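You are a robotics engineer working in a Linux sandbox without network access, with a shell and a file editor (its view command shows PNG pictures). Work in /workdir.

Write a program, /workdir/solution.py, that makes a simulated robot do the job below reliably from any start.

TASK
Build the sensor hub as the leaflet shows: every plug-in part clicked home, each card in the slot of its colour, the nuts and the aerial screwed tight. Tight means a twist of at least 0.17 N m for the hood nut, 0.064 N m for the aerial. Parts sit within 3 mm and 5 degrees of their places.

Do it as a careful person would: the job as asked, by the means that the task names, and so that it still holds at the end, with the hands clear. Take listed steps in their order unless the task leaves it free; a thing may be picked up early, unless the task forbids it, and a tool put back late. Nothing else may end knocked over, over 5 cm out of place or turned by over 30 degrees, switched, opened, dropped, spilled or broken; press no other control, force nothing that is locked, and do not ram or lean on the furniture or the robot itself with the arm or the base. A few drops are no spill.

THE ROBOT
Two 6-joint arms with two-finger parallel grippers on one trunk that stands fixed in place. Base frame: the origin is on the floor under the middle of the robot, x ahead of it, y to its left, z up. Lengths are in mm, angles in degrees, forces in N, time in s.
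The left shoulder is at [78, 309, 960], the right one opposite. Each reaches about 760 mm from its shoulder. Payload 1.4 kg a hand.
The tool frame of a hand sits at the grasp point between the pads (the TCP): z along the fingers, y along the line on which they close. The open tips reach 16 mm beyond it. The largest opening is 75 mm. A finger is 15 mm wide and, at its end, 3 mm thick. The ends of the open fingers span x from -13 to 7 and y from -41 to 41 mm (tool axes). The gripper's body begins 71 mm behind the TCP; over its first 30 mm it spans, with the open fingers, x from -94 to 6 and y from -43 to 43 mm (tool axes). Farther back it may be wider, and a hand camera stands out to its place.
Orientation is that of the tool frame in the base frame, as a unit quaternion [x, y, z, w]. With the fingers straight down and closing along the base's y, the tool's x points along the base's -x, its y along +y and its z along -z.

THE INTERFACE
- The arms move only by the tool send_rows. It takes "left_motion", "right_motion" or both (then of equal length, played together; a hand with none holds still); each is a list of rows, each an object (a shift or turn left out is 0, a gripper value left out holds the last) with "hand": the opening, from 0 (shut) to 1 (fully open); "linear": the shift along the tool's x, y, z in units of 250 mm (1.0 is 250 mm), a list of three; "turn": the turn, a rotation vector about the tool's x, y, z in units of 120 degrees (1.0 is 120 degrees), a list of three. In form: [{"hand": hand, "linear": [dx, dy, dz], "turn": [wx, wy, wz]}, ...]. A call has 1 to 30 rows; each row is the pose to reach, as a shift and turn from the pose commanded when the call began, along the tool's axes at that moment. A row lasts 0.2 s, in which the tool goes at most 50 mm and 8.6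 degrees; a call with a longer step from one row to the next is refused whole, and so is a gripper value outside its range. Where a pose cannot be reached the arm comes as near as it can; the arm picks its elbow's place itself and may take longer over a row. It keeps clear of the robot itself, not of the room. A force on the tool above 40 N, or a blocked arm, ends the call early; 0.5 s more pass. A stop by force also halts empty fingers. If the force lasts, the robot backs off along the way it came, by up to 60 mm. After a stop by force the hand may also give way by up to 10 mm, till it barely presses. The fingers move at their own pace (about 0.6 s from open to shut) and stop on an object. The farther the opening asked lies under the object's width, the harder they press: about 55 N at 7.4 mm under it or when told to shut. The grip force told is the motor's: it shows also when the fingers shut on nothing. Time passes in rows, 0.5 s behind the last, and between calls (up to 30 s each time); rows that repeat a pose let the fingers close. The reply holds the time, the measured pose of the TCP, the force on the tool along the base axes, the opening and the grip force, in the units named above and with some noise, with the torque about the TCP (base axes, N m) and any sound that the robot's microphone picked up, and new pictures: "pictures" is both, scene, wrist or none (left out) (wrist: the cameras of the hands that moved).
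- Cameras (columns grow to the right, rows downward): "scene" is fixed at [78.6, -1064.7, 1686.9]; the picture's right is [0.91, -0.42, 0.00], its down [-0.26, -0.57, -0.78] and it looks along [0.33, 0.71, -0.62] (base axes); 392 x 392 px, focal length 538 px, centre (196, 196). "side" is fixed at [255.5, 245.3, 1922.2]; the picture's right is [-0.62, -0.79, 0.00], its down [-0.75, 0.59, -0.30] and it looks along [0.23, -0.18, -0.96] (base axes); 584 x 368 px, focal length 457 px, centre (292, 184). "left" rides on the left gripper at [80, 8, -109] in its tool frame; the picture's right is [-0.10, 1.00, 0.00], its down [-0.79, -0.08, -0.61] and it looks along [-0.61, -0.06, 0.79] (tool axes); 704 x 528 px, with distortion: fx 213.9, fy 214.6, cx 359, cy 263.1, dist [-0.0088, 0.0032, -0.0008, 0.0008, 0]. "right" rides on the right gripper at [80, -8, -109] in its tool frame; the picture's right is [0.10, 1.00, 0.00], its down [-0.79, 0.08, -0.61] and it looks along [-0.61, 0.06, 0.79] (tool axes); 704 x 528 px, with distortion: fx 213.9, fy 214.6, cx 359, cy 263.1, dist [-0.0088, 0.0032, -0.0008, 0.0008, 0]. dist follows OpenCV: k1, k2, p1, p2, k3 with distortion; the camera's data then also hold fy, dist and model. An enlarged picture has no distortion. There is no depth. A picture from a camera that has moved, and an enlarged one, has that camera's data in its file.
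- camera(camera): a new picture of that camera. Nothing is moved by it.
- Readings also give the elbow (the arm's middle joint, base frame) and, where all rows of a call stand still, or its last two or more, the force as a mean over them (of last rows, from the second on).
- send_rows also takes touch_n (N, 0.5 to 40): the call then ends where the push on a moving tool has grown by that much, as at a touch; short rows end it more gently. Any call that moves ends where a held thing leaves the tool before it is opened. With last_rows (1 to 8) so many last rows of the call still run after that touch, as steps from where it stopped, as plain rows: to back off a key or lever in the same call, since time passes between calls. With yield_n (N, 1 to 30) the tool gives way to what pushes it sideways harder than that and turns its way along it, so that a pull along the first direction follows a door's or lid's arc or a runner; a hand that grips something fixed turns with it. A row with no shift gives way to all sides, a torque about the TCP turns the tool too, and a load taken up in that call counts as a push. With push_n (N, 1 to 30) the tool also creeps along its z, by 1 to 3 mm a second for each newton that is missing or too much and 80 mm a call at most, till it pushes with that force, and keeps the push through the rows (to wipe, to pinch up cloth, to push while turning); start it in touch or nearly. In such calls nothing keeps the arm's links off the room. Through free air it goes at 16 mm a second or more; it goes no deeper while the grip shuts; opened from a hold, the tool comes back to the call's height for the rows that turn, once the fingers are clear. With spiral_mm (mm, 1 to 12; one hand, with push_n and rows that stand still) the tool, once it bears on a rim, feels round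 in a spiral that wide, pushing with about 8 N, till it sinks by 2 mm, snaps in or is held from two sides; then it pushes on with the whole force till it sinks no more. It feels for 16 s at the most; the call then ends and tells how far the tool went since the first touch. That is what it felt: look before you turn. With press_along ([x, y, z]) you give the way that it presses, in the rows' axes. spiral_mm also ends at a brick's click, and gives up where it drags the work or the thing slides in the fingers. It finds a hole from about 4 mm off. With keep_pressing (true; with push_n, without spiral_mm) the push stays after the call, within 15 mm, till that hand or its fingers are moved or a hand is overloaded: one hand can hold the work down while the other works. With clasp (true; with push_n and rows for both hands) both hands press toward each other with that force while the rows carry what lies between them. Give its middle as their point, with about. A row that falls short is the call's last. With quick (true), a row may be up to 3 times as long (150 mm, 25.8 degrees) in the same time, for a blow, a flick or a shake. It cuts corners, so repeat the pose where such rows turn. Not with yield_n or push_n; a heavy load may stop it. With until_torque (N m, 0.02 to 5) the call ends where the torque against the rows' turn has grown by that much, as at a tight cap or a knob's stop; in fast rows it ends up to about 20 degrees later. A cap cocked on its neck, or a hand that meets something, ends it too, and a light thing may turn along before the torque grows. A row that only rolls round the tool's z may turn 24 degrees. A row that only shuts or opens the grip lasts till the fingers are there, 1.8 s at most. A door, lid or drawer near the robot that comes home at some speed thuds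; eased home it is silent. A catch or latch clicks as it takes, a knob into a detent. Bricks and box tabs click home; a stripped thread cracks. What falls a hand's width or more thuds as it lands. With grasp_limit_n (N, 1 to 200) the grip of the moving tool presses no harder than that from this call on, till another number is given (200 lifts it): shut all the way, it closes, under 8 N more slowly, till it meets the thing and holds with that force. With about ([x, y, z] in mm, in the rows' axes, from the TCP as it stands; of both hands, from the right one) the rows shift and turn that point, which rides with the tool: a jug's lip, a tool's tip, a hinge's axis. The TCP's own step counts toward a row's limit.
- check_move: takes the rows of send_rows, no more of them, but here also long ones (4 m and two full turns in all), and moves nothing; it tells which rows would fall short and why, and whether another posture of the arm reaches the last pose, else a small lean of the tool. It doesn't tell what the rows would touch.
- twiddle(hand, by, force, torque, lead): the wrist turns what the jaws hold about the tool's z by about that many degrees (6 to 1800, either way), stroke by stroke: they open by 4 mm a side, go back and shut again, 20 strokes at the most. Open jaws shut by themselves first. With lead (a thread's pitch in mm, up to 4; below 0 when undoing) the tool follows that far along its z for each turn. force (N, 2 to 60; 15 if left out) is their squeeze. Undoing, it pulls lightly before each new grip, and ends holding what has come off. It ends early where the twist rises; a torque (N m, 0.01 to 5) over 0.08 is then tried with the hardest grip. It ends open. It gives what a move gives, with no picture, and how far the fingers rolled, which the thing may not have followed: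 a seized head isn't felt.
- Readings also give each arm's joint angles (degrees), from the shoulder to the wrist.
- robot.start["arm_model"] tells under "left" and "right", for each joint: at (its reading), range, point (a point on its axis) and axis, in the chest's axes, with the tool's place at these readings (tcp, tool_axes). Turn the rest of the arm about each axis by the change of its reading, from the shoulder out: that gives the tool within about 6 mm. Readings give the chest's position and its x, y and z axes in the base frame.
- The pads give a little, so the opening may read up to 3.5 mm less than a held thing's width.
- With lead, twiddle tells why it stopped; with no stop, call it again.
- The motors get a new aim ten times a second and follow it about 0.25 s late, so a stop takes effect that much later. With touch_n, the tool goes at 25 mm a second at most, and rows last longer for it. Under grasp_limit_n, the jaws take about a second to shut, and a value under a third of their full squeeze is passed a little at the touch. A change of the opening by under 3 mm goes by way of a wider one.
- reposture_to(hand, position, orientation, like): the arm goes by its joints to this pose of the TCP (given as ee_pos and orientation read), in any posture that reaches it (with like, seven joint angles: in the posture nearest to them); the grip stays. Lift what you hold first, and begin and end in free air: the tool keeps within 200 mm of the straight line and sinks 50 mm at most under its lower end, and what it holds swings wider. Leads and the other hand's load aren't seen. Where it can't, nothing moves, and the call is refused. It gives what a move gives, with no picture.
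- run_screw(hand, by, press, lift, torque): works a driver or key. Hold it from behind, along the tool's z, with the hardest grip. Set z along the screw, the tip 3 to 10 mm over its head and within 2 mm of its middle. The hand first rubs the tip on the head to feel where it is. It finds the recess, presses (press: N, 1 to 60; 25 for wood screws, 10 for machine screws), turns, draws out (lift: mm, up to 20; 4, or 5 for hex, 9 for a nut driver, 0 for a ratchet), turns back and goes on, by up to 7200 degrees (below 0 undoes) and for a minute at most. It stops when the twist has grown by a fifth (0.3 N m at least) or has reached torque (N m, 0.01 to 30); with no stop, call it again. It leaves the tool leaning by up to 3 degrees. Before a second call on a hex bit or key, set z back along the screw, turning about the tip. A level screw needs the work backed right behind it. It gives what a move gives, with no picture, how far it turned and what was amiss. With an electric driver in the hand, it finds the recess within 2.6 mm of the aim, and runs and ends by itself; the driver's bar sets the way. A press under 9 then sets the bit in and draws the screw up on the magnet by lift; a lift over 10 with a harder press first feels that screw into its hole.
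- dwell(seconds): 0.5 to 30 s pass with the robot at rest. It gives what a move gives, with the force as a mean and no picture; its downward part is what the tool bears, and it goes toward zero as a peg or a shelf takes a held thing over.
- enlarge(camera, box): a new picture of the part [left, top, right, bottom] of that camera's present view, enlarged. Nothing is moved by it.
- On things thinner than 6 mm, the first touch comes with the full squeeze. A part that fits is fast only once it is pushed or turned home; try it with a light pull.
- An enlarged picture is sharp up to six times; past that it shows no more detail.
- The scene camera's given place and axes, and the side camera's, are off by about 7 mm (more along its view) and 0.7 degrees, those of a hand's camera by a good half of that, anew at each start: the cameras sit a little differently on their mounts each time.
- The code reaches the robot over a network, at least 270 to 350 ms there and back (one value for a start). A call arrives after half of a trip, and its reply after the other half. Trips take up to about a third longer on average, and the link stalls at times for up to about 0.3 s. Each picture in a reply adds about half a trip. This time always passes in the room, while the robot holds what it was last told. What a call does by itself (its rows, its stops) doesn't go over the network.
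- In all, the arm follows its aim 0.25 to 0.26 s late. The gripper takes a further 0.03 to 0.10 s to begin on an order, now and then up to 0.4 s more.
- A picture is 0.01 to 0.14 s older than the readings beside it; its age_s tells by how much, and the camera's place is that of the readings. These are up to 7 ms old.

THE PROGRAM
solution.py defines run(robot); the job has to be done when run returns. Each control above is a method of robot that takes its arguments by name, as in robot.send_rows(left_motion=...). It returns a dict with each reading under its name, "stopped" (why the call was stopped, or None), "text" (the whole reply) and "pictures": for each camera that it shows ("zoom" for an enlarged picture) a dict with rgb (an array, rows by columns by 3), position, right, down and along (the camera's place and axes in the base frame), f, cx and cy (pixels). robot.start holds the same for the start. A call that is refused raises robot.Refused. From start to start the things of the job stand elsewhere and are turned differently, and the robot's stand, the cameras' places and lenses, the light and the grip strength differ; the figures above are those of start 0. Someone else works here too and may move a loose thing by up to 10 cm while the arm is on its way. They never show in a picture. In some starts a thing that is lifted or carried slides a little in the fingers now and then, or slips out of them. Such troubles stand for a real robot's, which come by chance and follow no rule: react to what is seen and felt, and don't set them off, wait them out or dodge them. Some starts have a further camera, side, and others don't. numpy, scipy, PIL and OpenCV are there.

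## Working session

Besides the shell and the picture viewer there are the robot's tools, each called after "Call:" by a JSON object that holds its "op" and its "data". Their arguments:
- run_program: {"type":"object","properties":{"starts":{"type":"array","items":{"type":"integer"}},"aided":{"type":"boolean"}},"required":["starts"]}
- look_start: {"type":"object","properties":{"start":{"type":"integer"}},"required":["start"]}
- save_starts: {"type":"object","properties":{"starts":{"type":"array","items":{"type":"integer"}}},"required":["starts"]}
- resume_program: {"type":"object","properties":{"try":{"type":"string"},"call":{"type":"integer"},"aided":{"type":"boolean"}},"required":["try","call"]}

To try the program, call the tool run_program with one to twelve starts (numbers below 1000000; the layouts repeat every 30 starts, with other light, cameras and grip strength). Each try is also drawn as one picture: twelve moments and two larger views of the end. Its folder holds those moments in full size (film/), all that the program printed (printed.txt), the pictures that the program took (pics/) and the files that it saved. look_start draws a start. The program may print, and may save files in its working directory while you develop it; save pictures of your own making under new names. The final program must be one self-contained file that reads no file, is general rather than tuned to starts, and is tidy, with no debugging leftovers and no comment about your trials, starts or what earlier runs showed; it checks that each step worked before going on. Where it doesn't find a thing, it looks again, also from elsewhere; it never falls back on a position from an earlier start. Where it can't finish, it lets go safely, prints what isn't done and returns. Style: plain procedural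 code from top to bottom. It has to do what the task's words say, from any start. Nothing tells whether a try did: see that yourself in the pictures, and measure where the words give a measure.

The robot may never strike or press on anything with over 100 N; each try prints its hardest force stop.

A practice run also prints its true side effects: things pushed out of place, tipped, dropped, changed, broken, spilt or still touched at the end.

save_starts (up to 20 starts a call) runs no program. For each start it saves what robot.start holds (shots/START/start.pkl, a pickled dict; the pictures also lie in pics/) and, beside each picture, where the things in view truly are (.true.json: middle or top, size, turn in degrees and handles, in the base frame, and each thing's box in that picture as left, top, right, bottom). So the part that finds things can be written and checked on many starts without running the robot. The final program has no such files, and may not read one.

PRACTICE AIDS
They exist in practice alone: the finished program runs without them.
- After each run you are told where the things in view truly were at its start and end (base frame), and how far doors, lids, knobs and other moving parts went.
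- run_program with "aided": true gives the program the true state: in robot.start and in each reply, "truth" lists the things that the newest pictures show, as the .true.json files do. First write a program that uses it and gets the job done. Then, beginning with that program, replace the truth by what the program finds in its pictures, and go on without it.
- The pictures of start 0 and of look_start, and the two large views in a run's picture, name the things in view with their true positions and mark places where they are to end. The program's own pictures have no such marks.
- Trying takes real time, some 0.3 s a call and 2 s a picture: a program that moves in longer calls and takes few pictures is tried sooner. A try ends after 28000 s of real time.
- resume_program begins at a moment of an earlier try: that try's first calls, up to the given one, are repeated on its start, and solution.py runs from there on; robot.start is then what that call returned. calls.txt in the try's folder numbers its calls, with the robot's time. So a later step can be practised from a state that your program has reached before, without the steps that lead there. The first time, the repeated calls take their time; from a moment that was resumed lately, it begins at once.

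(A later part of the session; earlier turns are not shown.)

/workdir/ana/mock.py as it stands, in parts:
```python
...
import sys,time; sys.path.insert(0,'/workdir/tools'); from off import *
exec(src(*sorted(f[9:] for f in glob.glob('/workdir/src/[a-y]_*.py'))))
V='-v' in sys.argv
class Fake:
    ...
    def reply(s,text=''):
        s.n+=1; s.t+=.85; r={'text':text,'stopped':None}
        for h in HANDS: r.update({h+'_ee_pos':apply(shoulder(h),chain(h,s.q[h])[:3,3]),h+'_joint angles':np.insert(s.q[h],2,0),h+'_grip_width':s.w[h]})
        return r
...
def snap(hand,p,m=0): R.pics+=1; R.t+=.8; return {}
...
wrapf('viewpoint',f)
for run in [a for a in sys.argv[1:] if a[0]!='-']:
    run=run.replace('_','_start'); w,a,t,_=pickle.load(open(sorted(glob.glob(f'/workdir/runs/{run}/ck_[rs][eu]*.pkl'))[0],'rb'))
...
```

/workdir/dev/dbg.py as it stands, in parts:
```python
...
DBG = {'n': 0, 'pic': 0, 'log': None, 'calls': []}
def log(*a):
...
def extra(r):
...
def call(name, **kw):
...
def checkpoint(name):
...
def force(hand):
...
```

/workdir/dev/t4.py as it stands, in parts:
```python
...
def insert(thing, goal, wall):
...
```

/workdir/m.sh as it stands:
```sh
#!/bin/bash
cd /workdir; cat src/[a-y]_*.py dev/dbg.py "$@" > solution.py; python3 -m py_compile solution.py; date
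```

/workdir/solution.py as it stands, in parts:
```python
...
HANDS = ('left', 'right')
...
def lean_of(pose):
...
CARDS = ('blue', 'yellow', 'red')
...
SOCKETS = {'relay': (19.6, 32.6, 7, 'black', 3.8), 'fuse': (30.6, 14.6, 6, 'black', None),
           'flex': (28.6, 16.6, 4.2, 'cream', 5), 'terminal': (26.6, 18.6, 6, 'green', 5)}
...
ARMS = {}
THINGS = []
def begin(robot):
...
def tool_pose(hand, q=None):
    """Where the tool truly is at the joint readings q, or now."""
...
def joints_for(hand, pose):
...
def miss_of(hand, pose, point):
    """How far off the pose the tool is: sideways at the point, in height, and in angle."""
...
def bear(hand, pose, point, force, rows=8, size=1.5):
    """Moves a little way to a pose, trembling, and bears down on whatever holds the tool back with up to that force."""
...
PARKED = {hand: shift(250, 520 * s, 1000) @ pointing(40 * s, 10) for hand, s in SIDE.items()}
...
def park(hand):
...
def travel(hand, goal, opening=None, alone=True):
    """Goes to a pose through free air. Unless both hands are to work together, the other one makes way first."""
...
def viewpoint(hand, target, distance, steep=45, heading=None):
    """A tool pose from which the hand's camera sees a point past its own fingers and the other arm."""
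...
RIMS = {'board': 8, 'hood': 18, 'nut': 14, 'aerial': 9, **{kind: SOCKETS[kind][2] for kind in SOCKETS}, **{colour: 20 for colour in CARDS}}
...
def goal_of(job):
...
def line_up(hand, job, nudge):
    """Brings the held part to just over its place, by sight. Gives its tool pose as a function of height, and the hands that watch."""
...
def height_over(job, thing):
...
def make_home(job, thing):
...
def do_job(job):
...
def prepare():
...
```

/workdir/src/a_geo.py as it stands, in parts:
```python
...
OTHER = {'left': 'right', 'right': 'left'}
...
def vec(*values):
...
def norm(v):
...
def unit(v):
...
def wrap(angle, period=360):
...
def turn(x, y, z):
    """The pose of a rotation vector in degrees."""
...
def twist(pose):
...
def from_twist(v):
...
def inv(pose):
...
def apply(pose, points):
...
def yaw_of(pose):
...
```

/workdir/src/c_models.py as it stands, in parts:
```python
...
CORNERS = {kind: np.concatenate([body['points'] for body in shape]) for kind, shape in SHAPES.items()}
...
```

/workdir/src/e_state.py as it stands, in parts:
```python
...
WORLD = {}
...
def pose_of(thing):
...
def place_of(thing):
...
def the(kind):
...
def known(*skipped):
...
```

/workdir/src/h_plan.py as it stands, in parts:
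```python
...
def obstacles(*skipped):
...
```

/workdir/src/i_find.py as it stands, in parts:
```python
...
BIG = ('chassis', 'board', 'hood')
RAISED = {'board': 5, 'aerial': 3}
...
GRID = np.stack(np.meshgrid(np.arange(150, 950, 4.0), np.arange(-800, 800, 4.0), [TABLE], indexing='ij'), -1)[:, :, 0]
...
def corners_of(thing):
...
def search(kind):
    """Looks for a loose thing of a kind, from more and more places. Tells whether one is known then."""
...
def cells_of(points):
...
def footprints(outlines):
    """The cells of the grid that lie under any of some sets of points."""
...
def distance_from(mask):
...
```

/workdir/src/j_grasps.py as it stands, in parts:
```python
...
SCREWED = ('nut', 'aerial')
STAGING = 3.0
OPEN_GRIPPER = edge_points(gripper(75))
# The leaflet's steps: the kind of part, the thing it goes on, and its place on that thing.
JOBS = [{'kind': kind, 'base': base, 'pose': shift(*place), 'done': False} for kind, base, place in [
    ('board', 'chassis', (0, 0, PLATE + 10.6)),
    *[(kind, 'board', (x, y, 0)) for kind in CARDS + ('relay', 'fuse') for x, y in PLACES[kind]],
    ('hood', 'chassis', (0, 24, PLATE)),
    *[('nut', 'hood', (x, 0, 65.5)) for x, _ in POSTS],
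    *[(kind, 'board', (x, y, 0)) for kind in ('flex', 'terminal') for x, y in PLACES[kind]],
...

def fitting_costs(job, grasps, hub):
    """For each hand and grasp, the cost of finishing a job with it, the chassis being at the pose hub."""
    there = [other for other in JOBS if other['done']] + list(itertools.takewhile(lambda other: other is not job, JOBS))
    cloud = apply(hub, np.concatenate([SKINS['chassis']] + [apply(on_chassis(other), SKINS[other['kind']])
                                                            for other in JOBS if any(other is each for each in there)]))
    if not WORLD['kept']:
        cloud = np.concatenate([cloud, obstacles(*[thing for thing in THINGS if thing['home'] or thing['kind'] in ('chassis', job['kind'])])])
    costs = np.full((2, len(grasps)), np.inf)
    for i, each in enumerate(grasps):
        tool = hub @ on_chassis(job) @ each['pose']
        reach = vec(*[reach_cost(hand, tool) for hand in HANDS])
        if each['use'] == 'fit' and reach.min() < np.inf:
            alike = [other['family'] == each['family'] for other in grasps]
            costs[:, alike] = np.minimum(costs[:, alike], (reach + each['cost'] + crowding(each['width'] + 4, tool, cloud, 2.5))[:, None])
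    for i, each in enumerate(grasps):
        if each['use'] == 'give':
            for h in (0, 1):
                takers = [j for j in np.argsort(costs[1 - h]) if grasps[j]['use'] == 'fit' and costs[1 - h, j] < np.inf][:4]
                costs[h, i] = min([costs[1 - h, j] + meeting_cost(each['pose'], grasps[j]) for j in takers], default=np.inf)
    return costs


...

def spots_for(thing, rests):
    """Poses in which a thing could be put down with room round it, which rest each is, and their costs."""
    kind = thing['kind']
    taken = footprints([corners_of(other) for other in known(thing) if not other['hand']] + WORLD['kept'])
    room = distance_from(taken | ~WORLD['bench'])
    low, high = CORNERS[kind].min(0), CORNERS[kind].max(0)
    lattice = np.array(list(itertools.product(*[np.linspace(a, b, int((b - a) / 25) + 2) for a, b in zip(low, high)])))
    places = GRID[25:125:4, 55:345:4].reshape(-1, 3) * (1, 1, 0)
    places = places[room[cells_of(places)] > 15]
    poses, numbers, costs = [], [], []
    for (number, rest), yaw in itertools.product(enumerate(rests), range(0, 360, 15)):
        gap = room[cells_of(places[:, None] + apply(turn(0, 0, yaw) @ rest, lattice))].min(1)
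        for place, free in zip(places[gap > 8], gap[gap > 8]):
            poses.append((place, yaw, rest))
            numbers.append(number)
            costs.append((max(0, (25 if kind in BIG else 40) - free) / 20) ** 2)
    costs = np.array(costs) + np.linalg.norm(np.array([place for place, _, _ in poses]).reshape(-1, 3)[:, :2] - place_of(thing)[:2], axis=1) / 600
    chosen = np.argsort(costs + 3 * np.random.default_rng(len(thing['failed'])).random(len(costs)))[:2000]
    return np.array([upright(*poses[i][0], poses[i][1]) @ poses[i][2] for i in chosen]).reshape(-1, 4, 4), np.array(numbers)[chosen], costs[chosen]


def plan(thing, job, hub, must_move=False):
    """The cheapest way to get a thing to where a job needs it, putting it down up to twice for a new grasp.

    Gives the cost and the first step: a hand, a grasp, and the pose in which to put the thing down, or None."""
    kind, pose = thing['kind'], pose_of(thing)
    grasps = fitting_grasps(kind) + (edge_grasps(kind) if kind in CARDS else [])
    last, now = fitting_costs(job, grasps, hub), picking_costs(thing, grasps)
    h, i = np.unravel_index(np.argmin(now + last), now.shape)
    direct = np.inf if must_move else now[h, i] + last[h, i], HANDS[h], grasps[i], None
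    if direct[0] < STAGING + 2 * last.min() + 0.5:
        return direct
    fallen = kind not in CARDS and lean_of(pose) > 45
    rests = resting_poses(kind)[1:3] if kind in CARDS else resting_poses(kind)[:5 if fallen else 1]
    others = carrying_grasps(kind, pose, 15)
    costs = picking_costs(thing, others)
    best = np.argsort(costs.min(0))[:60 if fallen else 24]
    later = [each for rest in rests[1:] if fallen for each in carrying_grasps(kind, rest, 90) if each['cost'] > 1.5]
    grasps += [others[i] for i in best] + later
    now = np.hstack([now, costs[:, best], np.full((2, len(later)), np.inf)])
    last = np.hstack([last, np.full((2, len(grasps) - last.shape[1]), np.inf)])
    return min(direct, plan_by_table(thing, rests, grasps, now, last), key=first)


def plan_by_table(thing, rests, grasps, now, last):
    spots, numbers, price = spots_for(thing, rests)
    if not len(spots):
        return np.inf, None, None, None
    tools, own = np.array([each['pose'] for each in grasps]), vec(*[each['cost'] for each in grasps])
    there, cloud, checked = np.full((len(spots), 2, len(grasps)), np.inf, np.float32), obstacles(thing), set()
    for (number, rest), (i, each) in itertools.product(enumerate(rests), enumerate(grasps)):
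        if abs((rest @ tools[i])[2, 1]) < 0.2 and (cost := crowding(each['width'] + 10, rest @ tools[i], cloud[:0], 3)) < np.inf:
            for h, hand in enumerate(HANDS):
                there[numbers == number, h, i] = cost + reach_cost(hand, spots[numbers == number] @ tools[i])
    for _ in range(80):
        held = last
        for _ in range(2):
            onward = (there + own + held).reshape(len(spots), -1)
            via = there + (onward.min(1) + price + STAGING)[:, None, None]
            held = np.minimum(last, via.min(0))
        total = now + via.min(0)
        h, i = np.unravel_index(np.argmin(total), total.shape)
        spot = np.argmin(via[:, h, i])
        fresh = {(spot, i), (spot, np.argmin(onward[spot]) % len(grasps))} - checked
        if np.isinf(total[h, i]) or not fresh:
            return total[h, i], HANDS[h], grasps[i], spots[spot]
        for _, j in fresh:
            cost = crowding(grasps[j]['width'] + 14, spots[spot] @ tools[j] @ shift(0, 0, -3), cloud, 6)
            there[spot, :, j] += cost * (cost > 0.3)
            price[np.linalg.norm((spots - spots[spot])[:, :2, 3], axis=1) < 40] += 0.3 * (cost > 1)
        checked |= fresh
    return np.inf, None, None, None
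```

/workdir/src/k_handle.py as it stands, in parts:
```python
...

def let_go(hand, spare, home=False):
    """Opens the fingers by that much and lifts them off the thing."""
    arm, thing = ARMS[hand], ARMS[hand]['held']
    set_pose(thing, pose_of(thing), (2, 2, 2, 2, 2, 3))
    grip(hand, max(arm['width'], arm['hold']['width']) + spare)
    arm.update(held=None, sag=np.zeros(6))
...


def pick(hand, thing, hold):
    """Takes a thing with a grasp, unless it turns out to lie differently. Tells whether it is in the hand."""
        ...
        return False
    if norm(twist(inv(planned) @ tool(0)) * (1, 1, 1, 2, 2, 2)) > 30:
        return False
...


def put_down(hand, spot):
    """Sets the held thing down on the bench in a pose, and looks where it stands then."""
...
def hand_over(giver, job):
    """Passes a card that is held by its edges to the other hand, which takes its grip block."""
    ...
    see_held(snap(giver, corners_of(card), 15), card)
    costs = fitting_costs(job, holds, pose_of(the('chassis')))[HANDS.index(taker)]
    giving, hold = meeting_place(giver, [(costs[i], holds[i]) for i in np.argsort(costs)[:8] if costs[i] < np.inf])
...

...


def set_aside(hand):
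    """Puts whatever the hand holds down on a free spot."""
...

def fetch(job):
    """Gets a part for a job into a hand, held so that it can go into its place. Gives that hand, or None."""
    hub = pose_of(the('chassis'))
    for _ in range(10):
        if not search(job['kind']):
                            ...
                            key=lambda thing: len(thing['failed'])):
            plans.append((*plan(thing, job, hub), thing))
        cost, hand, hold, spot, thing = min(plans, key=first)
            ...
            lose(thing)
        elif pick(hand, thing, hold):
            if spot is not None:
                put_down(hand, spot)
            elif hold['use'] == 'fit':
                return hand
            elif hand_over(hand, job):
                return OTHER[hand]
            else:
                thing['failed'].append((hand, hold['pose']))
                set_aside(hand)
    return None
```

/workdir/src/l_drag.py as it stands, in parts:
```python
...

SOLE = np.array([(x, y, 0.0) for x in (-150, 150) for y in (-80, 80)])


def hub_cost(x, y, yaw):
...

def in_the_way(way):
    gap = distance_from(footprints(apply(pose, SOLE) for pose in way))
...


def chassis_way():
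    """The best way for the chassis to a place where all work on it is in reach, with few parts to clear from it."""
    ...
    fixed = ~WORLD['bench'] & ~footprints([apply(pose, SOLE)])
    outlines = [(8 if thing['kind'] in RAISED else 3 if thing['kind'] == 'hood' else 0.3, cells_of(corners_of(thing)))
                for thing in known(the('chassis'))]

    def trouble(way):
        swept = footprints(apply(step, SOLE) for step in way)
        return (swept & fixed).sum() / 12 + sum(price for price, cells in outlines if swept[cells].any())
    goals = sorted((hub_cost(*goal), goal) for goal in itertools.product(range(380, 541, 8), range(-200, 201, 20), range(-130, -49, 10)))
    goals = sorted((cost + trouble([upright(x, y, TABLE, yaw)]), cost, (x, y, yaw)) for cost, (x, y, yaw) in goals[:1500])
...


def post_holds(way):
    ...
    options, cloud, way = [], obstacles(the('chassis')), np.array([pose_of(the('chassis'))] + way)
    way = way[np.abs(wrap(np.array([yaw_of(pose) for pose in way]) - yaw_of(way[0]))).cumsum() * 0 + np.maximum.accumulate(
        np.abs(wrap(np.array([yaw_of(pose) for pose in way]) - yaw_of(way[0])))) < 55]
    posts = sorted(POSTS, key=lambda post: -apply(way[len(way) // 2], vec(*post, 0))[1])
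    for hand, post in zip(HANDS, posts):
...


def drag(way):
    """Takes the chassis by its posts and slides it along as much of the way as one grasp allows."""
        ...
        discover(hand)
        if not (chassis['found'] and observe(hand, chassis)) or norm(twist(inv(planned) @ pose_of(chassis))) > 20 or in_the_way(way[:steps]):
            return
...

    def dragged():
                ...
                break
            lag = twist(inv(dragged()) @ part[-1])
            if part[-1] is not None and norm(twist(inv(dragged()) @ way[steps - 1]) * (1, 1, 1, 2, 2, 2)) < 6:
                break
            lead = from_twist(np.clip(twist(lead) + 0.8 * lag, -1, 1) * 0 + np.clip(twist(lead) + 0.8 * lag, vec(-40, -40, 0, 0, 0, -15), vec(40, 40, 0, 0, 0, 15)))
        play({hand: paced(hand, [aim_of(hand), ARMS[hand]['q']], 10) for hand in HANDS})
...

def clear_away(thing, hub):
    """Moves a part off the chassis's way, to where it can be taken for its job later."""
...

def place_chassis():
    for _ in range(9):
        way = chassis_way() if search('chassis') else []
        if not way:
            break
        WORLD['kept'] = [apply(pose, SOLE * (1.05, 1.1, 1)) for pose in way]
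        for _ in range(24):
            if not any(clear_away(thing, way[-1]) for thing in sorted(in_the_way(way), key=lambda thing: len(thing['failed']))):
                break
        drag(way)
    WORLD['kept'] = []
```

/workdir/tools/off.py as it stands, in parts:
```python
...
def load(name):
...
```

View /workdir/v/a.png

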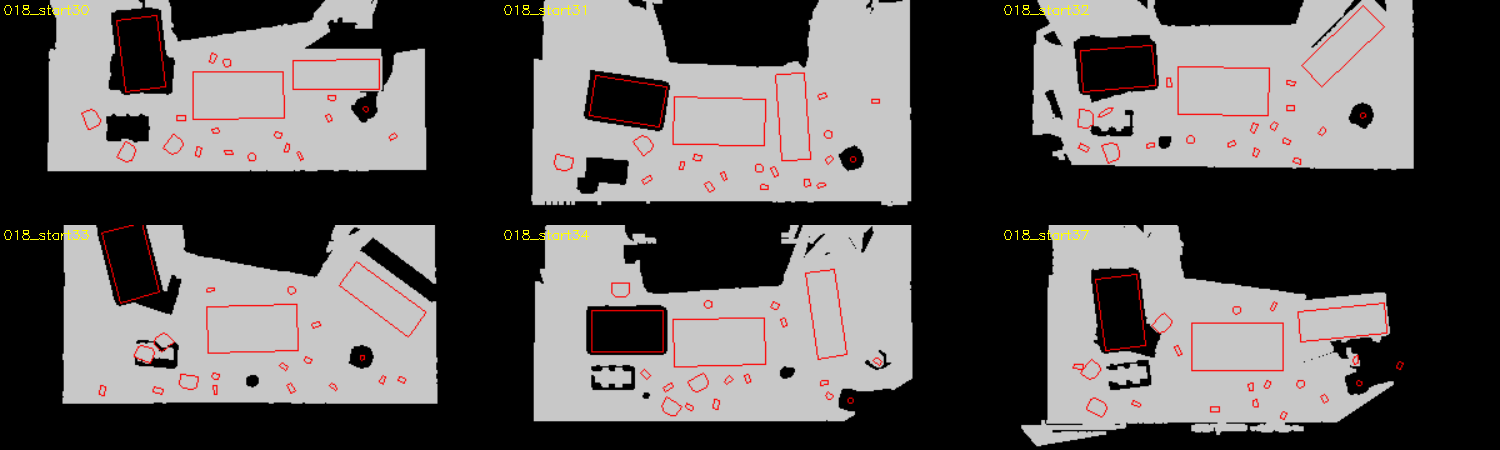

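```bash
cd /workdir && export OMP_NUM_THREADS=1 OPENBLAS_NUM_THREADS=1 && python3 - <<'E'
import sys; sys.path.insert(0,'tools'); from ed import *
# room for big things
cut('src/j_grasps.py','def spots_for','def plan(','''def spots_for(thing, rests):
    """Poses in which a thing could be put down with room round it, which rest each is, and their costs.

    A large thing that is still to be picked up may also go where small ones lie, at the cost of clearing them."""
    kind = thing['kind']
    movable = [other for other in known() if kind in BIG and not thing['hand'] and not other['home'] and other['kind'] not in BIG + ('aerial',)]
    taken = footprints([corners_of(other) for other in known(thing, *movable) if not other['hand']] + WORLD['kept'])
    room, parts = distance_from(taken | ~WORLD['bench']), np.array([place_of(other) for other in movable]).reshape(-1, 3)
    radii = vec(*[norm(np.ptp(corners_of(other), axis=0)[:2]) / 2 for other in movable])
    low, high = CORNERS[kind].min(0), CORNERS[kind].max(0)
    lattice = np.array(list(itertools.product(*[np.linspace(a, b, int((b - a) / 25) + 2) for a, b in zip(low, high)])))
    places = GRID[25:125:4, 55:345:4].reshape(-1, 3) * (1, 1, 0)
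    places = places[room[cells_of(places)] > 15]
    spots, numbers, costs = [], [], []
    for (number, rest), yaw in itertools.product(enumerate(rests), range(0, 360, 15)):
        turned = turn(0, 0, yaw) @ rest
        gap = room[cells_of(places[:, None] + apply(turned, lattice))].min(1)
        here, gap = places[gap > 8], gap[gap > 8]
        local = apply(inv(turned), parts - here[:, None])
        covered = (np.maximum(low - local, local - high)[..., :2].max(2) < radii + 8).sum(1)
        spots.append(turned + here[:, None, None].swapaxes(1, 3)[:, :, 0].repeat(1, 0).reshape(-1, 3, 1).__array__().reshape(-1, 3, 1)[:, [0, 1, 2, 2]] * vec(0, 0, 0, 1))
        numbers.append(np.full(len(here), number))
        costs.append((np.maximum(0, (25 if kind in BIG else 40) - gap) / 20) ** 2 + covered
                     + np.linalg.norm((here - place_of(thing))[:, :2], axis=1) / 600)
    spots, numbers, costs = map(np.concatenate, (spots, numbers, costs))
    chosen = np.argsort(costs + 3 * np.random.default_rng(len(thing['failed'])).random(len(costs)))[:2000]
    return spots[chosen], numbers[chosen], costs[chosen]


''')
sub('src/j_grasps.py',"spots.append(turned + here[:, None, None].swapaxes(1, 3)[:, :, 0].repeat(1, 0).reshape(-1, 3, 1).__array__().reshape(-1, 3, 1)[:, [0, 1, 2, 2]] * vec(0, 0, 0, 1))","spots.append(turned + np.pad(here[..., None], ((0, 0), (0, 1), (3, 0))))")
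sub('src/j_grasps.py',"np.inf, np.float32), obstacles(thing), set()","np.inf, np.float32), obstacles(thing), set()")
# clearing
cut('src/l_drag.py','def in_the_way','def chassis_way','''def swept(way):
    return [apply(pose, SOLE) for pose in way]


''')
sub('src/l_drag.py','''    outlines = [(8 if thing['kind'] in RAISED else 3 if thing['kind'] == 'hood' else 0.3, cells_of(corners_of(thing)))
                for thing in known(the('chassis'))]

    def trouble(way):
        swept = footprints(apply(step, SOLE) for step in way)
        return (swept & fixed).sum() / 12 + sum(price for price, cells in outlines if swept[cells].any())
''','''    outlines = [(8 if thing['kind'] in RAISED else 4 if thing['kind'] == 'hood' else 0.3,
                 np.nonzero(distance_from(footprints([corners_of(thing)])) < MARGIN + 2)) for thing in known(the('chassis'))]

    def trouble(way):
        area = footprints(swept(way))
        return (area & fixed).sum() / 12 + sum(price for price, cells in outlines if area[cells].any())
''')
sub('src/l_drag.py',"or in_the_way(way[:steps]):","or lying_in(swept(way[:steps]), chassis):")
sub('src/l_drag.py','''    way = way[np.abs(wrap(np.array([yaw_of(pose) for pose in way]) - yaw_of(way[0]))).cumsum() * 0 + np.maximum.accumulate(
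        np.abs(wrap(np.array([yaw_of(pose) for pose in way]) - yaw_of(way[0])))) < 55]
''','''    way = way[np.maximum.accumulate([abs(yaw_of(inv(way[0]) @ pose)) for pose in way]) < 55]
''')
sub('src/l_drag.py','''            lag = twist(inv(dragged()) @ part[-1])
            if part[-1] is not None and norm(''','''            if norm(''')
sub('src/l_drag.py',"lead = from_twist(np.clip(twist(lead) + 0.8 * lag, -1, 1) * 0 + np.clip(twist(lead) + 0.8 * lag, vec(-40, -40, 0, 0, 0, -15), vec(40, 40, 0, 0, 0, 15)))",
 "lead = from_twist(np.clip(twist(lead) + 0.8 * twist(inv(dragged()) @ part[-1]), -LEAD, LEAD))")
sub('src/l_drag.py',"for y in (-80, 80)])\n","for y in (-80, 80)])\nLEAD = vec(40, 40, 0, 0, 0, 15)\n")
cut('src/l_drag.py','def clear_away',None,'''def place_chassis():
    for _ in range(9):
        way = chassis_way() if search('chassis') else []
        if not way:
            break
        WORLD['goal'] = way[-1]
        clear_area(swept(way), the('chassis'))
        drag(way)
    WORLD.pop('goal', None)
''')
sub('src/k_handle.py','''def fetch(job):''','''def lying_in(outlines, thing):
    """The loose things, besides one, that lie in or beside an area."""
    near = distance_from(footprints(outlines)) < MARGIN
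    return [other for other in known(thing, the('chassis')) if not other['home'] and (near & footprints([corners_of(other)])).any()]


def shift_to(spot, hand, thing, hold):
    """Moves a thing to a spot on the bench. A large one first gets room made for it."""
    if thing['kind'] in BIG:
        clear_area([apply(spot, CORNERS[thing['kind']])], thing)
    if thing['found'] and not lying_in([apply(spot, CORNERS[thing['kind']])], thing) and pick(hand, thing, hold):
        put_down(hand, spot)


def clear_area(outlines, owner):
    """Moves the parts out of an area that a thing needs, to where they can be taken for their jobs later."""
    kept = WORLD['kept']
    WORLD['kept'] = kept + [points + MARGIN * unit(points - points.mean(0)) for points in outlines]
    for _ in range(24):
        for thing in sorted(lying_in(outlines, owner), key=lambda thing: (len(thing['failed']), thing['kind'] not in BIG)):
            jobs = [job for job in JOBS if job['kind'] == thing['kind']]
            cost, hand, hold, spot = plan(thing, jobs[len(jobs) // 2], must_move=True)
            if np.isfinite(cost):
                shift_to(spot, hand, thing, hold)
                break
        else:
            break
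    WORLD['kept'] = kept


def fetch(job):''')
sub('src/k_handle.py',"    hub = pose_of(the('chassis'))\n    for _ in range(10):","    for _ in range(10):")
sub('src/k_handle.py',"plan(thing, job, hub)","plan(thing, job)")
sub('src/k_handle.py','''        elif pick(hand, thing, hold):
            if spot is not None:
                put_down(hand, spot)
            elif hold['use'] == 'fit':
                return hand
            elif hand_over(hand, job):
                return OTHER[hand]
            else:
                thing['failed'].append((hand, hold['pose']))
                set_aside(hand)
''','''        elif spot is not None:
            shift_to(spot, hand, thing, hold)
        elif pick(hand, thing, hold):
            if hold['use'] == 'fit':
                return hand
            if hand_over(hand, job):
                return OTHER[hand]
            thing['failed'].append((hand, hold['pose']))
            set_aside(hand)
''')
sub('src/k_handle.py',"fitting_costs(job, holds, pose_of(the('chassis')))","fitting_costs(job, holds)")
sub('src/k_handle.py',"def let_go(hand, spare, home=False):","def let_go(hand, spare):")
sub('src/j_grasps.py',"def plan(thing, job, hub, must_move=False):","def plan(thing, job, must_move=False):")
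sub('src/j_grasps.py',"fitting_costs(job, grasps, hub), picking","fitting_costs(job, grasps), picking")
sub('src/j_grasps.py','''def fitting_costs(job, grasps, hub):
    """For each hand and grasp, the cost of finishing a job with it, the chassis being at the pose hub."""
''','''def fitting_costs(job, grasps):
    """For each hand and grasp, the cost of finishing a job with it, once the chassis is where it is to go."""
    hub = WORLD.get('goal', pose_of(the('chassis')))
''')
sub('src/j_grasps.py',"    if not WORLD['kept']:\n","    if 'goal' not in WORLD:\n")
sub('src/j_grasps.py',"STAGING = 3.0\n","STAGING = 3.0\nMARGIN = 7.0\n")
sub('src/j_grasps.py',"cloud, checked = np.full((len(spots), 2, len(grasps)), np.inf, np.float32), obstacles(thing), set()","cloud, checked = np.full((len(spots), 2, len(grasps)), np.inf, np.float32), obstacles(thing, *movable_for(thing)), set()")
sub('src/j_grasps.py','''def spots_for(thing, rests):
    """Poses in which a thing could be put down with room round it, which rest each is, and their costs.

    A large thing that is still to be picked up may also go where small ones lie, at the cost of clearing them."""
    kind = thing['kind']
    movable = [other for other in known() if kind in BIG and not thing['hand'] and not other['home'] and other['kind'] not in BIG + ('aerial',)]
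''','''def movable_for(thing):
    """The small things that could be cleared away to make room for a large one that is still to be picked up."""
    return [other for other in known() if thing['kind'] in BIG and not thing['hand'] and not other['home'] and other['kind'] not in BIG + ('aerial',)]


def spots_for(thing, rests):
    """Poses in which a thing could be put down with room round it, which rest each is, and their costs."""
    kind, movable = thing['kind'], movable_for(thing)
''')
E
(for r in 018_30 018_32 018_34 018_39; do timeout 280 python3 ana/mock.py $r; done > /tmp/m1.txt 2>&1 &) ; for r in 018_37 018_33 018_38 019_43; do timeout 280 python3 ana/mock.py $r 2>&1 | cut -c1-1500; done; sleep 20; cut -c1-1500 /tmp/m1.txt
```

```text
018_start37 cpu 121 time 1278 calls 427 pics 147 flex:rf0/12 > terminal:lf0/14 > DRAG[479.  39.]-90>[403.  20.]-90(0.2) nut:lr36/24 > board:lf26/39 > board:lf0/39 blue:lg3/56 H28/32 yellow:lg0/56 H28/12 red:lg16/56 H20/12 relay:rf0/28 relay:lf0/15 > relay:rf0/28 relay:lf0/28 > relay:lf10/28 fuse:lf10/26 fuse:rf36/10 hood:rf10/16 nut:rf0/24 > nut:lf0/24 nut:rf0/24 flex:lf0/12 flex:rf10/12 flex:rf0/12 flex:rf0/12 terminal:lf0/14 terminal:rf0/14 terminal:rf0/14 > terminal:rf0/14 aerial:rf2/15
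018_start33 cpu 92 time 1185 calls 409 pics 136 relay:rf0/15 > flex:rf0/12 > flex:rf0/12 > terminal:rf0/14 > DRAG[538.  -8.]-89>[ 436. -159.]-70(2.4) NOT:board blue:lr0/19 > blue:lg0/56 H0/12 yellow:lg2/56 H0/12 red:lg1/56 H10/12 relay:rf0/28 relay:lf0/28 > relay:rf20/28 relay:lf0/28 > relay:rf20/28 fuse:rf10/10 fuse:lf44/26 > fuse:rf20/10 hood:rf36/53 nut:rr44/24 > nut:lf0/24 NOT:nut flex:lf10/24 flex:rf0/12 flex:rf0/12 flex:rf10/12 terminal:rf0/14 terminal:rf0/14 terminal:rf28/22 aerial:rf0/15
018_start38 cpu 102 time 1321 calls 431 pics 154 relay:lf36/28 > flex:rf0/12 > flex:lf10/12 > nut:rf0/24 > DRAG[512. -15.]91>[479. -41.]40(93.2) DRAG[479. -41.]40>[451. -41.]-11(82.3) DRAG[451. -41.]-11>[424. -39.]-62(7.0) DRAG[424. -39.]-62>[411. -41.]-90(0.1) board:lf10/39 blue:lg17/56 H20/12 yellow:lg11/56 H10/12 red:lg1/56 H10/12 relay:rf0/28 relay:rf0/15 relay:lf20/28 fuse:lf20/10 fuse:lf20/10 hood:rf36/16 nut:rf0/24 nut:rf0/24 flex:lf0/12 flex:rf0/12 flex:rf28/24 flex:rf28/12 > flex:rf0/12 terminal:rf0/14 terminal:rf28/22 terminal:rf0/14 aerial:rf0/15
019_start43 cpu 90 time 1248 calls 423 pics 148 red:lc0/12 > relay:lf36/15 > relay:rf10/15 > fuse:rf0/26 > nut:rf0/24 > nut:rf0/24 > DRAG[553. -90.]-86>[419. -19.]-90(0.0) red:lg0/56 > board:lf30/22 > board:lf0/22 blue:lg21/56 H28/32 yellow:lg21/56 H20/12 red:lg0/56 H20/12 relay:rf0/28 relay:rf10/15 relay:lf20/15 fuse:rf0/10 fuse:lf51/10 > fuse:lf10/26 hood:rf51/53 NOT:nut NOT:nut flex:rf28/24 flex:rf10/12 flex:rf0/12 flex:rf51/12 > flex:rf0/12 terminal:rf0/14 terminal:rf0/14 terminal:rf0/14 aerial:rf1/15
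018_start30 cpu 104 time 1280 calls 436 pics 151 relay:lf0/28 > fuse:rf0/10 > flex:lf0/12 > terminal:rf0/22 > terminal:lf0/14 > nut:rf0/24 > DRAG[566.  37.]-90>[403.  20.]-90(0.2) board:lf40/39 > board:lf20/22 blue:lg1/56 H28/12 yellow:lg2/56 H28/12 red:lg0/56 H20/12 relay:lf28/28 relay:lf20/15 relay:lf44/15 > relay:lf10/28 fuse:rf0/10 fuse:rf0/26 hood:rf28/53 nut:lr44/24 > nut:lf0/24 nut:rf0/24 flex:lf0/12 flex:rf10/12 flex:rf28/24 NOT:flex(unseen) terminal:lf0/14 terminal:rf0/14 terminal:rf0/14 > terminal:rf0/14 aerial:rf0/15
018_start32 cpu 141 time 1088 calls 353 pics 136 relay:rf10/15 > flex:lf0/12 > flex:rf0/12 > flex:rf0/24 > terminal:rf0/14 > terminal:rf0/22 > DRAG[577.  86.]-91>[577.  86.]-91(148.8) DRAG[577.  86.]-91>[577.  86.]-91(148.8) DRAG[577.  86.]-91>[577.  86.]-91(148.8) DRAG[577.  86.]-91>[577.  86.]-91(148.8) DRAG[577.  86.]-91>[577.  86.]-91(148.8) DRAG[577.  86.]-91>[577.  86.]-91(148.8) DRAG[577.  86.]-91>[577.  86.]-91(148.8) DRAG[577.  86.]-91>[577.  86.]-91(148.8) DRAG[577.  86.]-91>[577.  86.]-91(148.8) board:lf35/22 blue:lc10/33 > blue:rg0/56 H28/12 yellow:lc0/12 > yellow:rg0/56 H28/12 red:lf29/12 NOT:relay NOT:relay NOT:relay fuse:rf28/26 fuse:lf28/26 hood:rf56/53 NOT:nut NOT:nut flex:lf0/12 flex:rf0/12 > flex:lf0/12 flex:rf44/24 flex:rf36/24 terminal:rf28/22 terminal:rf28/22 terminal:rf20/14 NOT:aerial
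018_start34 cpu 77 time 1088 calls 367 pics 127 blue:lg7/56 > flex:rf0/12 > flex:rf0/12 > DRAG[495.  99.]-88>[395.  60.]-100(0.9) board:lf1/39 blue:rg0/56 H0/12 yellow:lg9/56 H28/32 red:lc36/32 > red:lg0/56 H28/12 relay:rf0/15 relay:lf10/28 relay:lf0/28 fuse:lf0/26 NOT:fuse hood:rf20/16 nut:lr28/24 > nut:lf0/24 NOT:nut flex:rf12/24 flex:rf0/24 flex:rf10/24 flex:rf0/24 terminal:rf0/14 terminal:rf0/14 terminal:rf36/22 aerial:rf1/15
018_start39 cpu 101 time 1366 calls 456 pics 152 yellow:lg18/56 > red:lg0/56 > relay:lf0/28 > fuse:lf0/10 > flex:lf0/12 > flex:lf0/12 > DRAG[578. 134.]-90>[419. 198.]-90(2.0) NOT:board blue:lc36/32 > blue:rg0/56 H0/12 yellow:rg0/56 H0/12 red:rg10/56 H0/12 relay:lf0/28 relay:lf0/15 relay:lf44/15 > relay:lf0/15 fuse:lf0/26 fuse:lf51/10 > fuse:lf0/10 hood:rf44/16 nut:lf0/24 nut:lr44/24 > nut:lf0/24 flex:lf0/12 flex:lf0/12 flex:lf36/24 NOT:flex terminal:rf20/14 terminal:rf0/14 > terminal:lf0/14 terminal:rr51/19 > terminal:lf0/14 aerial:rf1/15 > aerial:lf0/15
```

```bash
cd /workdir && export OMP_NUM_THREADS=1 OPENBLAS_NUM_THREADS=1 && cat >> dev/dbg.py <<'E'
def now(): return DBG['r']['time'] if DBG.get('r') else 0
def traced(name, before=None, after=None):
    g = globals()[name]
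    def f(*a, **k):
        if before: log(f't{now():.0f} {name}', before(*a, **k))
        r = g(*a, **k)
        if after: log(f't{now():.0f}   {name} ->', after(r, *a, **k))
        return r
    globals()[name] = f
def pz(P): return f'{P[:3, 3].round(1)} yaw {yaw_of(P):.1f} lean {lean_of(P):.1f}'
def rel(job, thing): return twist(inv(goal_of(job)) @ pose_of(thing)).round(1)
traced('pick', lambda h, t, g: f"{h} {t['kind']} {g['use']} w{g['width']:.0f} open{g['opening']:.0f} tilt{180 - lean_of(pose_of(t) @ g['pose']):.0f} at {pz(pose_of(t))} q{joints_for(h, pose_of(t) @ g['pose']).round()}", lambda r, h, t, g: f"{r} width {ARMS[h]['width']}")
traced('put_down', lambda h, s: f"{h} {pz(s)}")
traced('close_on', None, lambda r, h, t, g: f"{r} width {ARMS[h]['width']} of {g['width']:.1f}")
traced('hand_over', lambda h, j: h, lambda r, *a: r)
traced('confirm', None, lambda r, h, t: f"{t['kind']} {r}")
traced('lose', lambda t: f"{t['kind']} {place_of(t).round()}")
traced('drag', lambda w: f"{pz(pose_of(the('chassis')))} to {pz(w[-1])}", lambda r, w: pz(pose_of(the('chassis'))))
traced('line_up', lambda h, j, n: f"{h} {j['kind']} {n} goal {pz(goal_of(j))}", lambda r, h, j, n: f"{r[0] is not None} {rel(j, ARMS[h]['held']) if ARMS[h]['held'] else ''} q{ARMS[h]['q'].round()}")
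traced('settle', None, lambda r, h, p, w=.6, t=4, point=None: f"{r} {vec(*miss_of(h, p, p[:3, 3] if point is None else point)).round(1)} F{force(h).round()}")
traced('bear', None, lambda r, h, p, point, *a: f"{vec(*miss_of(h, p, point)).round(1)} F{force(h).round()}")
traced('push', None, lambda r, h, p, point, *a: f"{r} {vec(*miss_of(h, p, point)).round(1)}")
traced('do_job', lambda j: f"===== {j['kind']} {j['pose'][:2, 3]}", lambda r, j: f"{j['kind']} DONE={j['done']} cpu {time.process_time():.0f}")
traced('set_aside', lambda h: ARMS[h]['held'] and ARMS[h]['held']['kind'])
traced('viewpoint', None, lambda r, *a, **k: r is not None)
def start_no(): return int(os.getcwd().split('start')[-1].split('_')[0])
def do_jobs(kinds=None):
    for i, job in enumerate(JOBS):
        if not job['done'] and (kinds is None or job['kind'] in kinds):
            do_job(job); checkpoint(f'j{i:02d}')
    for hand in HANDS: park(hand)
    print('t', round(now()), 'cpu', round(time.process_time()), 'not:', *[j['kind'] for j in JOBS if not j['done'] and (kinds is None or j['kind'] in kinds)])
E
cat > dev/t6.py <<'E'
_play = play
def play(rows, *a, **k):
    r = _play(rows, *a, **k)
    if DBG.get('pushing'):
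        h = DBG['pushing']; log('      pushed F', force(h).round(), 'z', tool_pose(h)[2, 3].round(1), 'w', ARMS[h]['width'])
    return r
_push = push
def push(hand, *a):
    DBG['pushing'] = hand; r = _push(hand, *a); DBG['pushing'] = None; return r
def screw_on(hand, job):
    thing, kind, n = ARMS[hand]['held'], job['kind'], start_no()
    tool, hands = line_up(hand, job, (0, 0))
    if tool is None:
        return
    point = goal_of(job)[:3, 3]
    if (view := viewpoint(OTHER[hand], point + (0, 0, 10), 190, 25)) is not None:
        travel(OTHER[hand], view, 75, alone=False); hands.append(OTHER[hand])
    def look(tag):
        for h in hands:
            p = snap(h, point + (0, 0, 15), 45)
        log(tag, 'held est', rel(job, thing), 'F', force(hand).round(), 'T', DBG['r'][hand + '_wrist_torque'], 'w', ARMS[hand]['width'], 'q', ARMS[hand]['q'].round(1))
    look('over')
    bear(hand, tool(RIMS[kind] - 9), point, 2)
    look('borne'); checkpoint(f'screw{DBG["n"]}')
    play({hand: [joints_for(hand, tool(height_over(job, thing) - 2)) + ARMS[hand]['sag']] * 3})
    look('eased')
    for i in range(6):
        r = call('twiddle', hand=hand, by=720 if i == 0 else 1440, force=(15, 8)[n % 2], torque={'nut': 0.25, 'aerial': 0.1}[kind], lead=(1.0, 1.5)[n // 2 % 2])
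        look(f'twiddled{i}')
        if re.search('twist|tight|torque', extra(r)) and 'no stop' not in extra(r): break
    ARMS[hand]['synced'] = False
    let_go(hand, 8)
    make_home(job, thing)
    look('left')
def main(robot):
    begin(robot); log(os.getcwd()); prepare(); checkpoint('survey'); n = start_no()
    place_chassis(); checkpoint('placed')
    do_jobs(('hood', 'nut', 'aerial') if n < 60 else ('board',) + CARDS if n < 90 else ('board',) + tuple(SOCKETS))
E
./m.sh dev/t6.py && cat > ana/drydbg.py <<'E'
# runs the dev build against a crude fake robot, only to catch typos in the wrappers
import sys,os,re; sys.argv=sys.argv[:1]+['-']; 
s=open('/workdir/ana/mock.py').read().split('for run in [a for a')[0]
s=s.replace("exec(src(*sorted(f[9:] for f in glob.glob('/workdir/src/[a-y]_*.py'))))","exec(open('/workdir/solution.py').read())")
s=s.replace("r={'text':text,'stopped':None}","r={'text':text,'stopped':None,'time':s.t,**{h+k:[0,0,0] for h in HANDS for k in ('_contact_force','_wrist_torque')}}")
exec(s); os.makedirs('/tmp/x_start35',exist_ok=True); os.chdir('/tmp/x_start35')
w,a,t,_=pickle.load(open('/workdir/runs/018_start35/ck_replay.pkl','rb')); WORLD.update(w,kept=[]); ARMS.update(a); THINGS[:]=t
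for h in HANDS: ARMS[h].update(q=joints_for(h,PARKED[h]),synced=False,width=75)
R=WORLD['robot']=Fake(); begin=prepare=lambda *a:None; place_chassis(); do_jobs(('board','blue','fuse','hood','nut'))
E
python3 ana/drydbg.py; tail -42 /tmp/x_start35/log.txt | cut -c1-170
```

```text
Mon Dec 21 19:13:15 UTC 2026
t 737 cpu 32 not:
[151] t507   settle -> True [0. 0. 0.] F[0 0 0]
[152] t511   settle -> True [0. 0. 0.] F[0 0 0]
[153] t512   close_on -> True width 23 of 24.0
[154] t514   pick -> True width 23
[154] t514 line_up left nut (0, 0) goal [435.3 124.9 822.2] yaw -89.8 lean 0.0
[156] t522   settle -> True [ 0. -0.  0.] F[0 0 0]
[157] t526   settle -> True [ 0. -0.  0.] F[0 0 0]
[157] t526   line_up -> True [   0.     0.    16.5   -0.    -0.  -160. ] q[25. 45. 67. 64. 89. -5.]
[157] t526   viewpoint -> True
[158] over held est [   0.     0.    16.5   -0.    -0.  -160. ] F [0 0 0] T [0, 0, 0] w 23 q [25.2 45.4 67.5 63.8 89.2 -5. ]
[159] t538   bear -> [ 1.8 -5.1  0.6] F[0 0 0]
[159] borne held est [   0.   -0.    5.    0.   -0. -160.] F [0 0 0] T [0, 0, 0] w 23 q [25.2 45.9 69.1 61.6 89.2 -5. ]
[159] CHECKPOINT screw159 159
[160] eased held est [   0.    0.    3.    0.    0. -160.] F [0 0 0] T [0, 0, 0] w 23 q [25.2 46.  69.4 61.2 89.2 -5. ]
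[161]    > twiddle None the twist rose
[161] twiddled0 held est [   0.    0.    3.    0.    0. -160.] F [0 0 0] T [0, 0, 0] w 23 q [25.2 46.  69.4 61.2 89.2 -5. ]
[164] left held est [  -0.    0.    0.   -0.   -0. -160.] F [0 0 0] T [0, 0, 0] w 32.0 q [25.2 43.7 61.5 70.8 89.2 -5. ]
[164] t609 set_aside None
[164] t609   do_job -> nut DONE=True cpu 30
[164] CHECKPOINT j10 164
[164] t609 do_job ===== nut [125.   0.]
[164] t609 pick right nut fit w24 open40 tilt0 at [ 458. -372.  740.] yaw -120.0 lean 0.0 q[-16.  41. 101.  34.  90. 105.]
[167] t624   settle -> True [0. 0. 0.] F[0 0 0]
[168] t628   settle -> True [ 0. -0.  0.] F[0 0 0]
[169] t629   close_on -> True width 23 of 24.0
[170] t631   pick -> True width 23
[170] t631 line_up right nut (0, 0) goal [ 436.2 -125.1  822.2] yaw -89.8 lean 0.0
[172] t640   settle -> True [0. 0. 0.] F[0 0 0]
[173] t644   settle -> True [ 0. -0.  0.] F[0 0 0]
[173] t644   line_up -> True [  0.    0.   16.5  -0.    0.  120. ] q[26. 46. 67. 63. 90. -4.]
[173] t644   viewpoint -> True
[174] over held est [  0.    0.   16.5  -0.    0.  120. ] F [0 0 0] T [0, 0, 0] w 23 q [25.7 45.9 66.9 62.7 90.3 -3.6]
[175] t656   bear -> [ 1.8 -5.1  0.6] F[0 0 0]
[175] borne held est [  0.   0.   5.   0.  -0. 120.] F [0 0 0] T [0, 0, 0] w 23 q [25.7 46.4 68.6 60.4 90.3 -3.6]
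[175] CHECKPOINT screw175 175
[176] eased held est [  0.   0.   3.  -0.   0. 120.] F [0 0 0] T [0, 0, 0] w 23 q [25.7 46.6 68.9 60.1 90.3 -3.6]
[177]    > twiddle None the twist rose
[177] twiddled0 held est [  0.   0.   3.  -0.   0. 120.] F [0 0 0] T [0, 0, 0] w 23 q [25.7 46.6 68.9 60.1 90.3 -3.6]
[180] left held est [  0.   0.   0.   0.   0. 120.] F [0 0 0] T [0, 0, 0] w 32.0 q [25.6 44.2 61.  69.6 90.3 -3.7]
[180] t727 set_aside None
[180] t727   do_job -> nut DONE=True cpu 32
[180] CHECKPOINT j11 180
```

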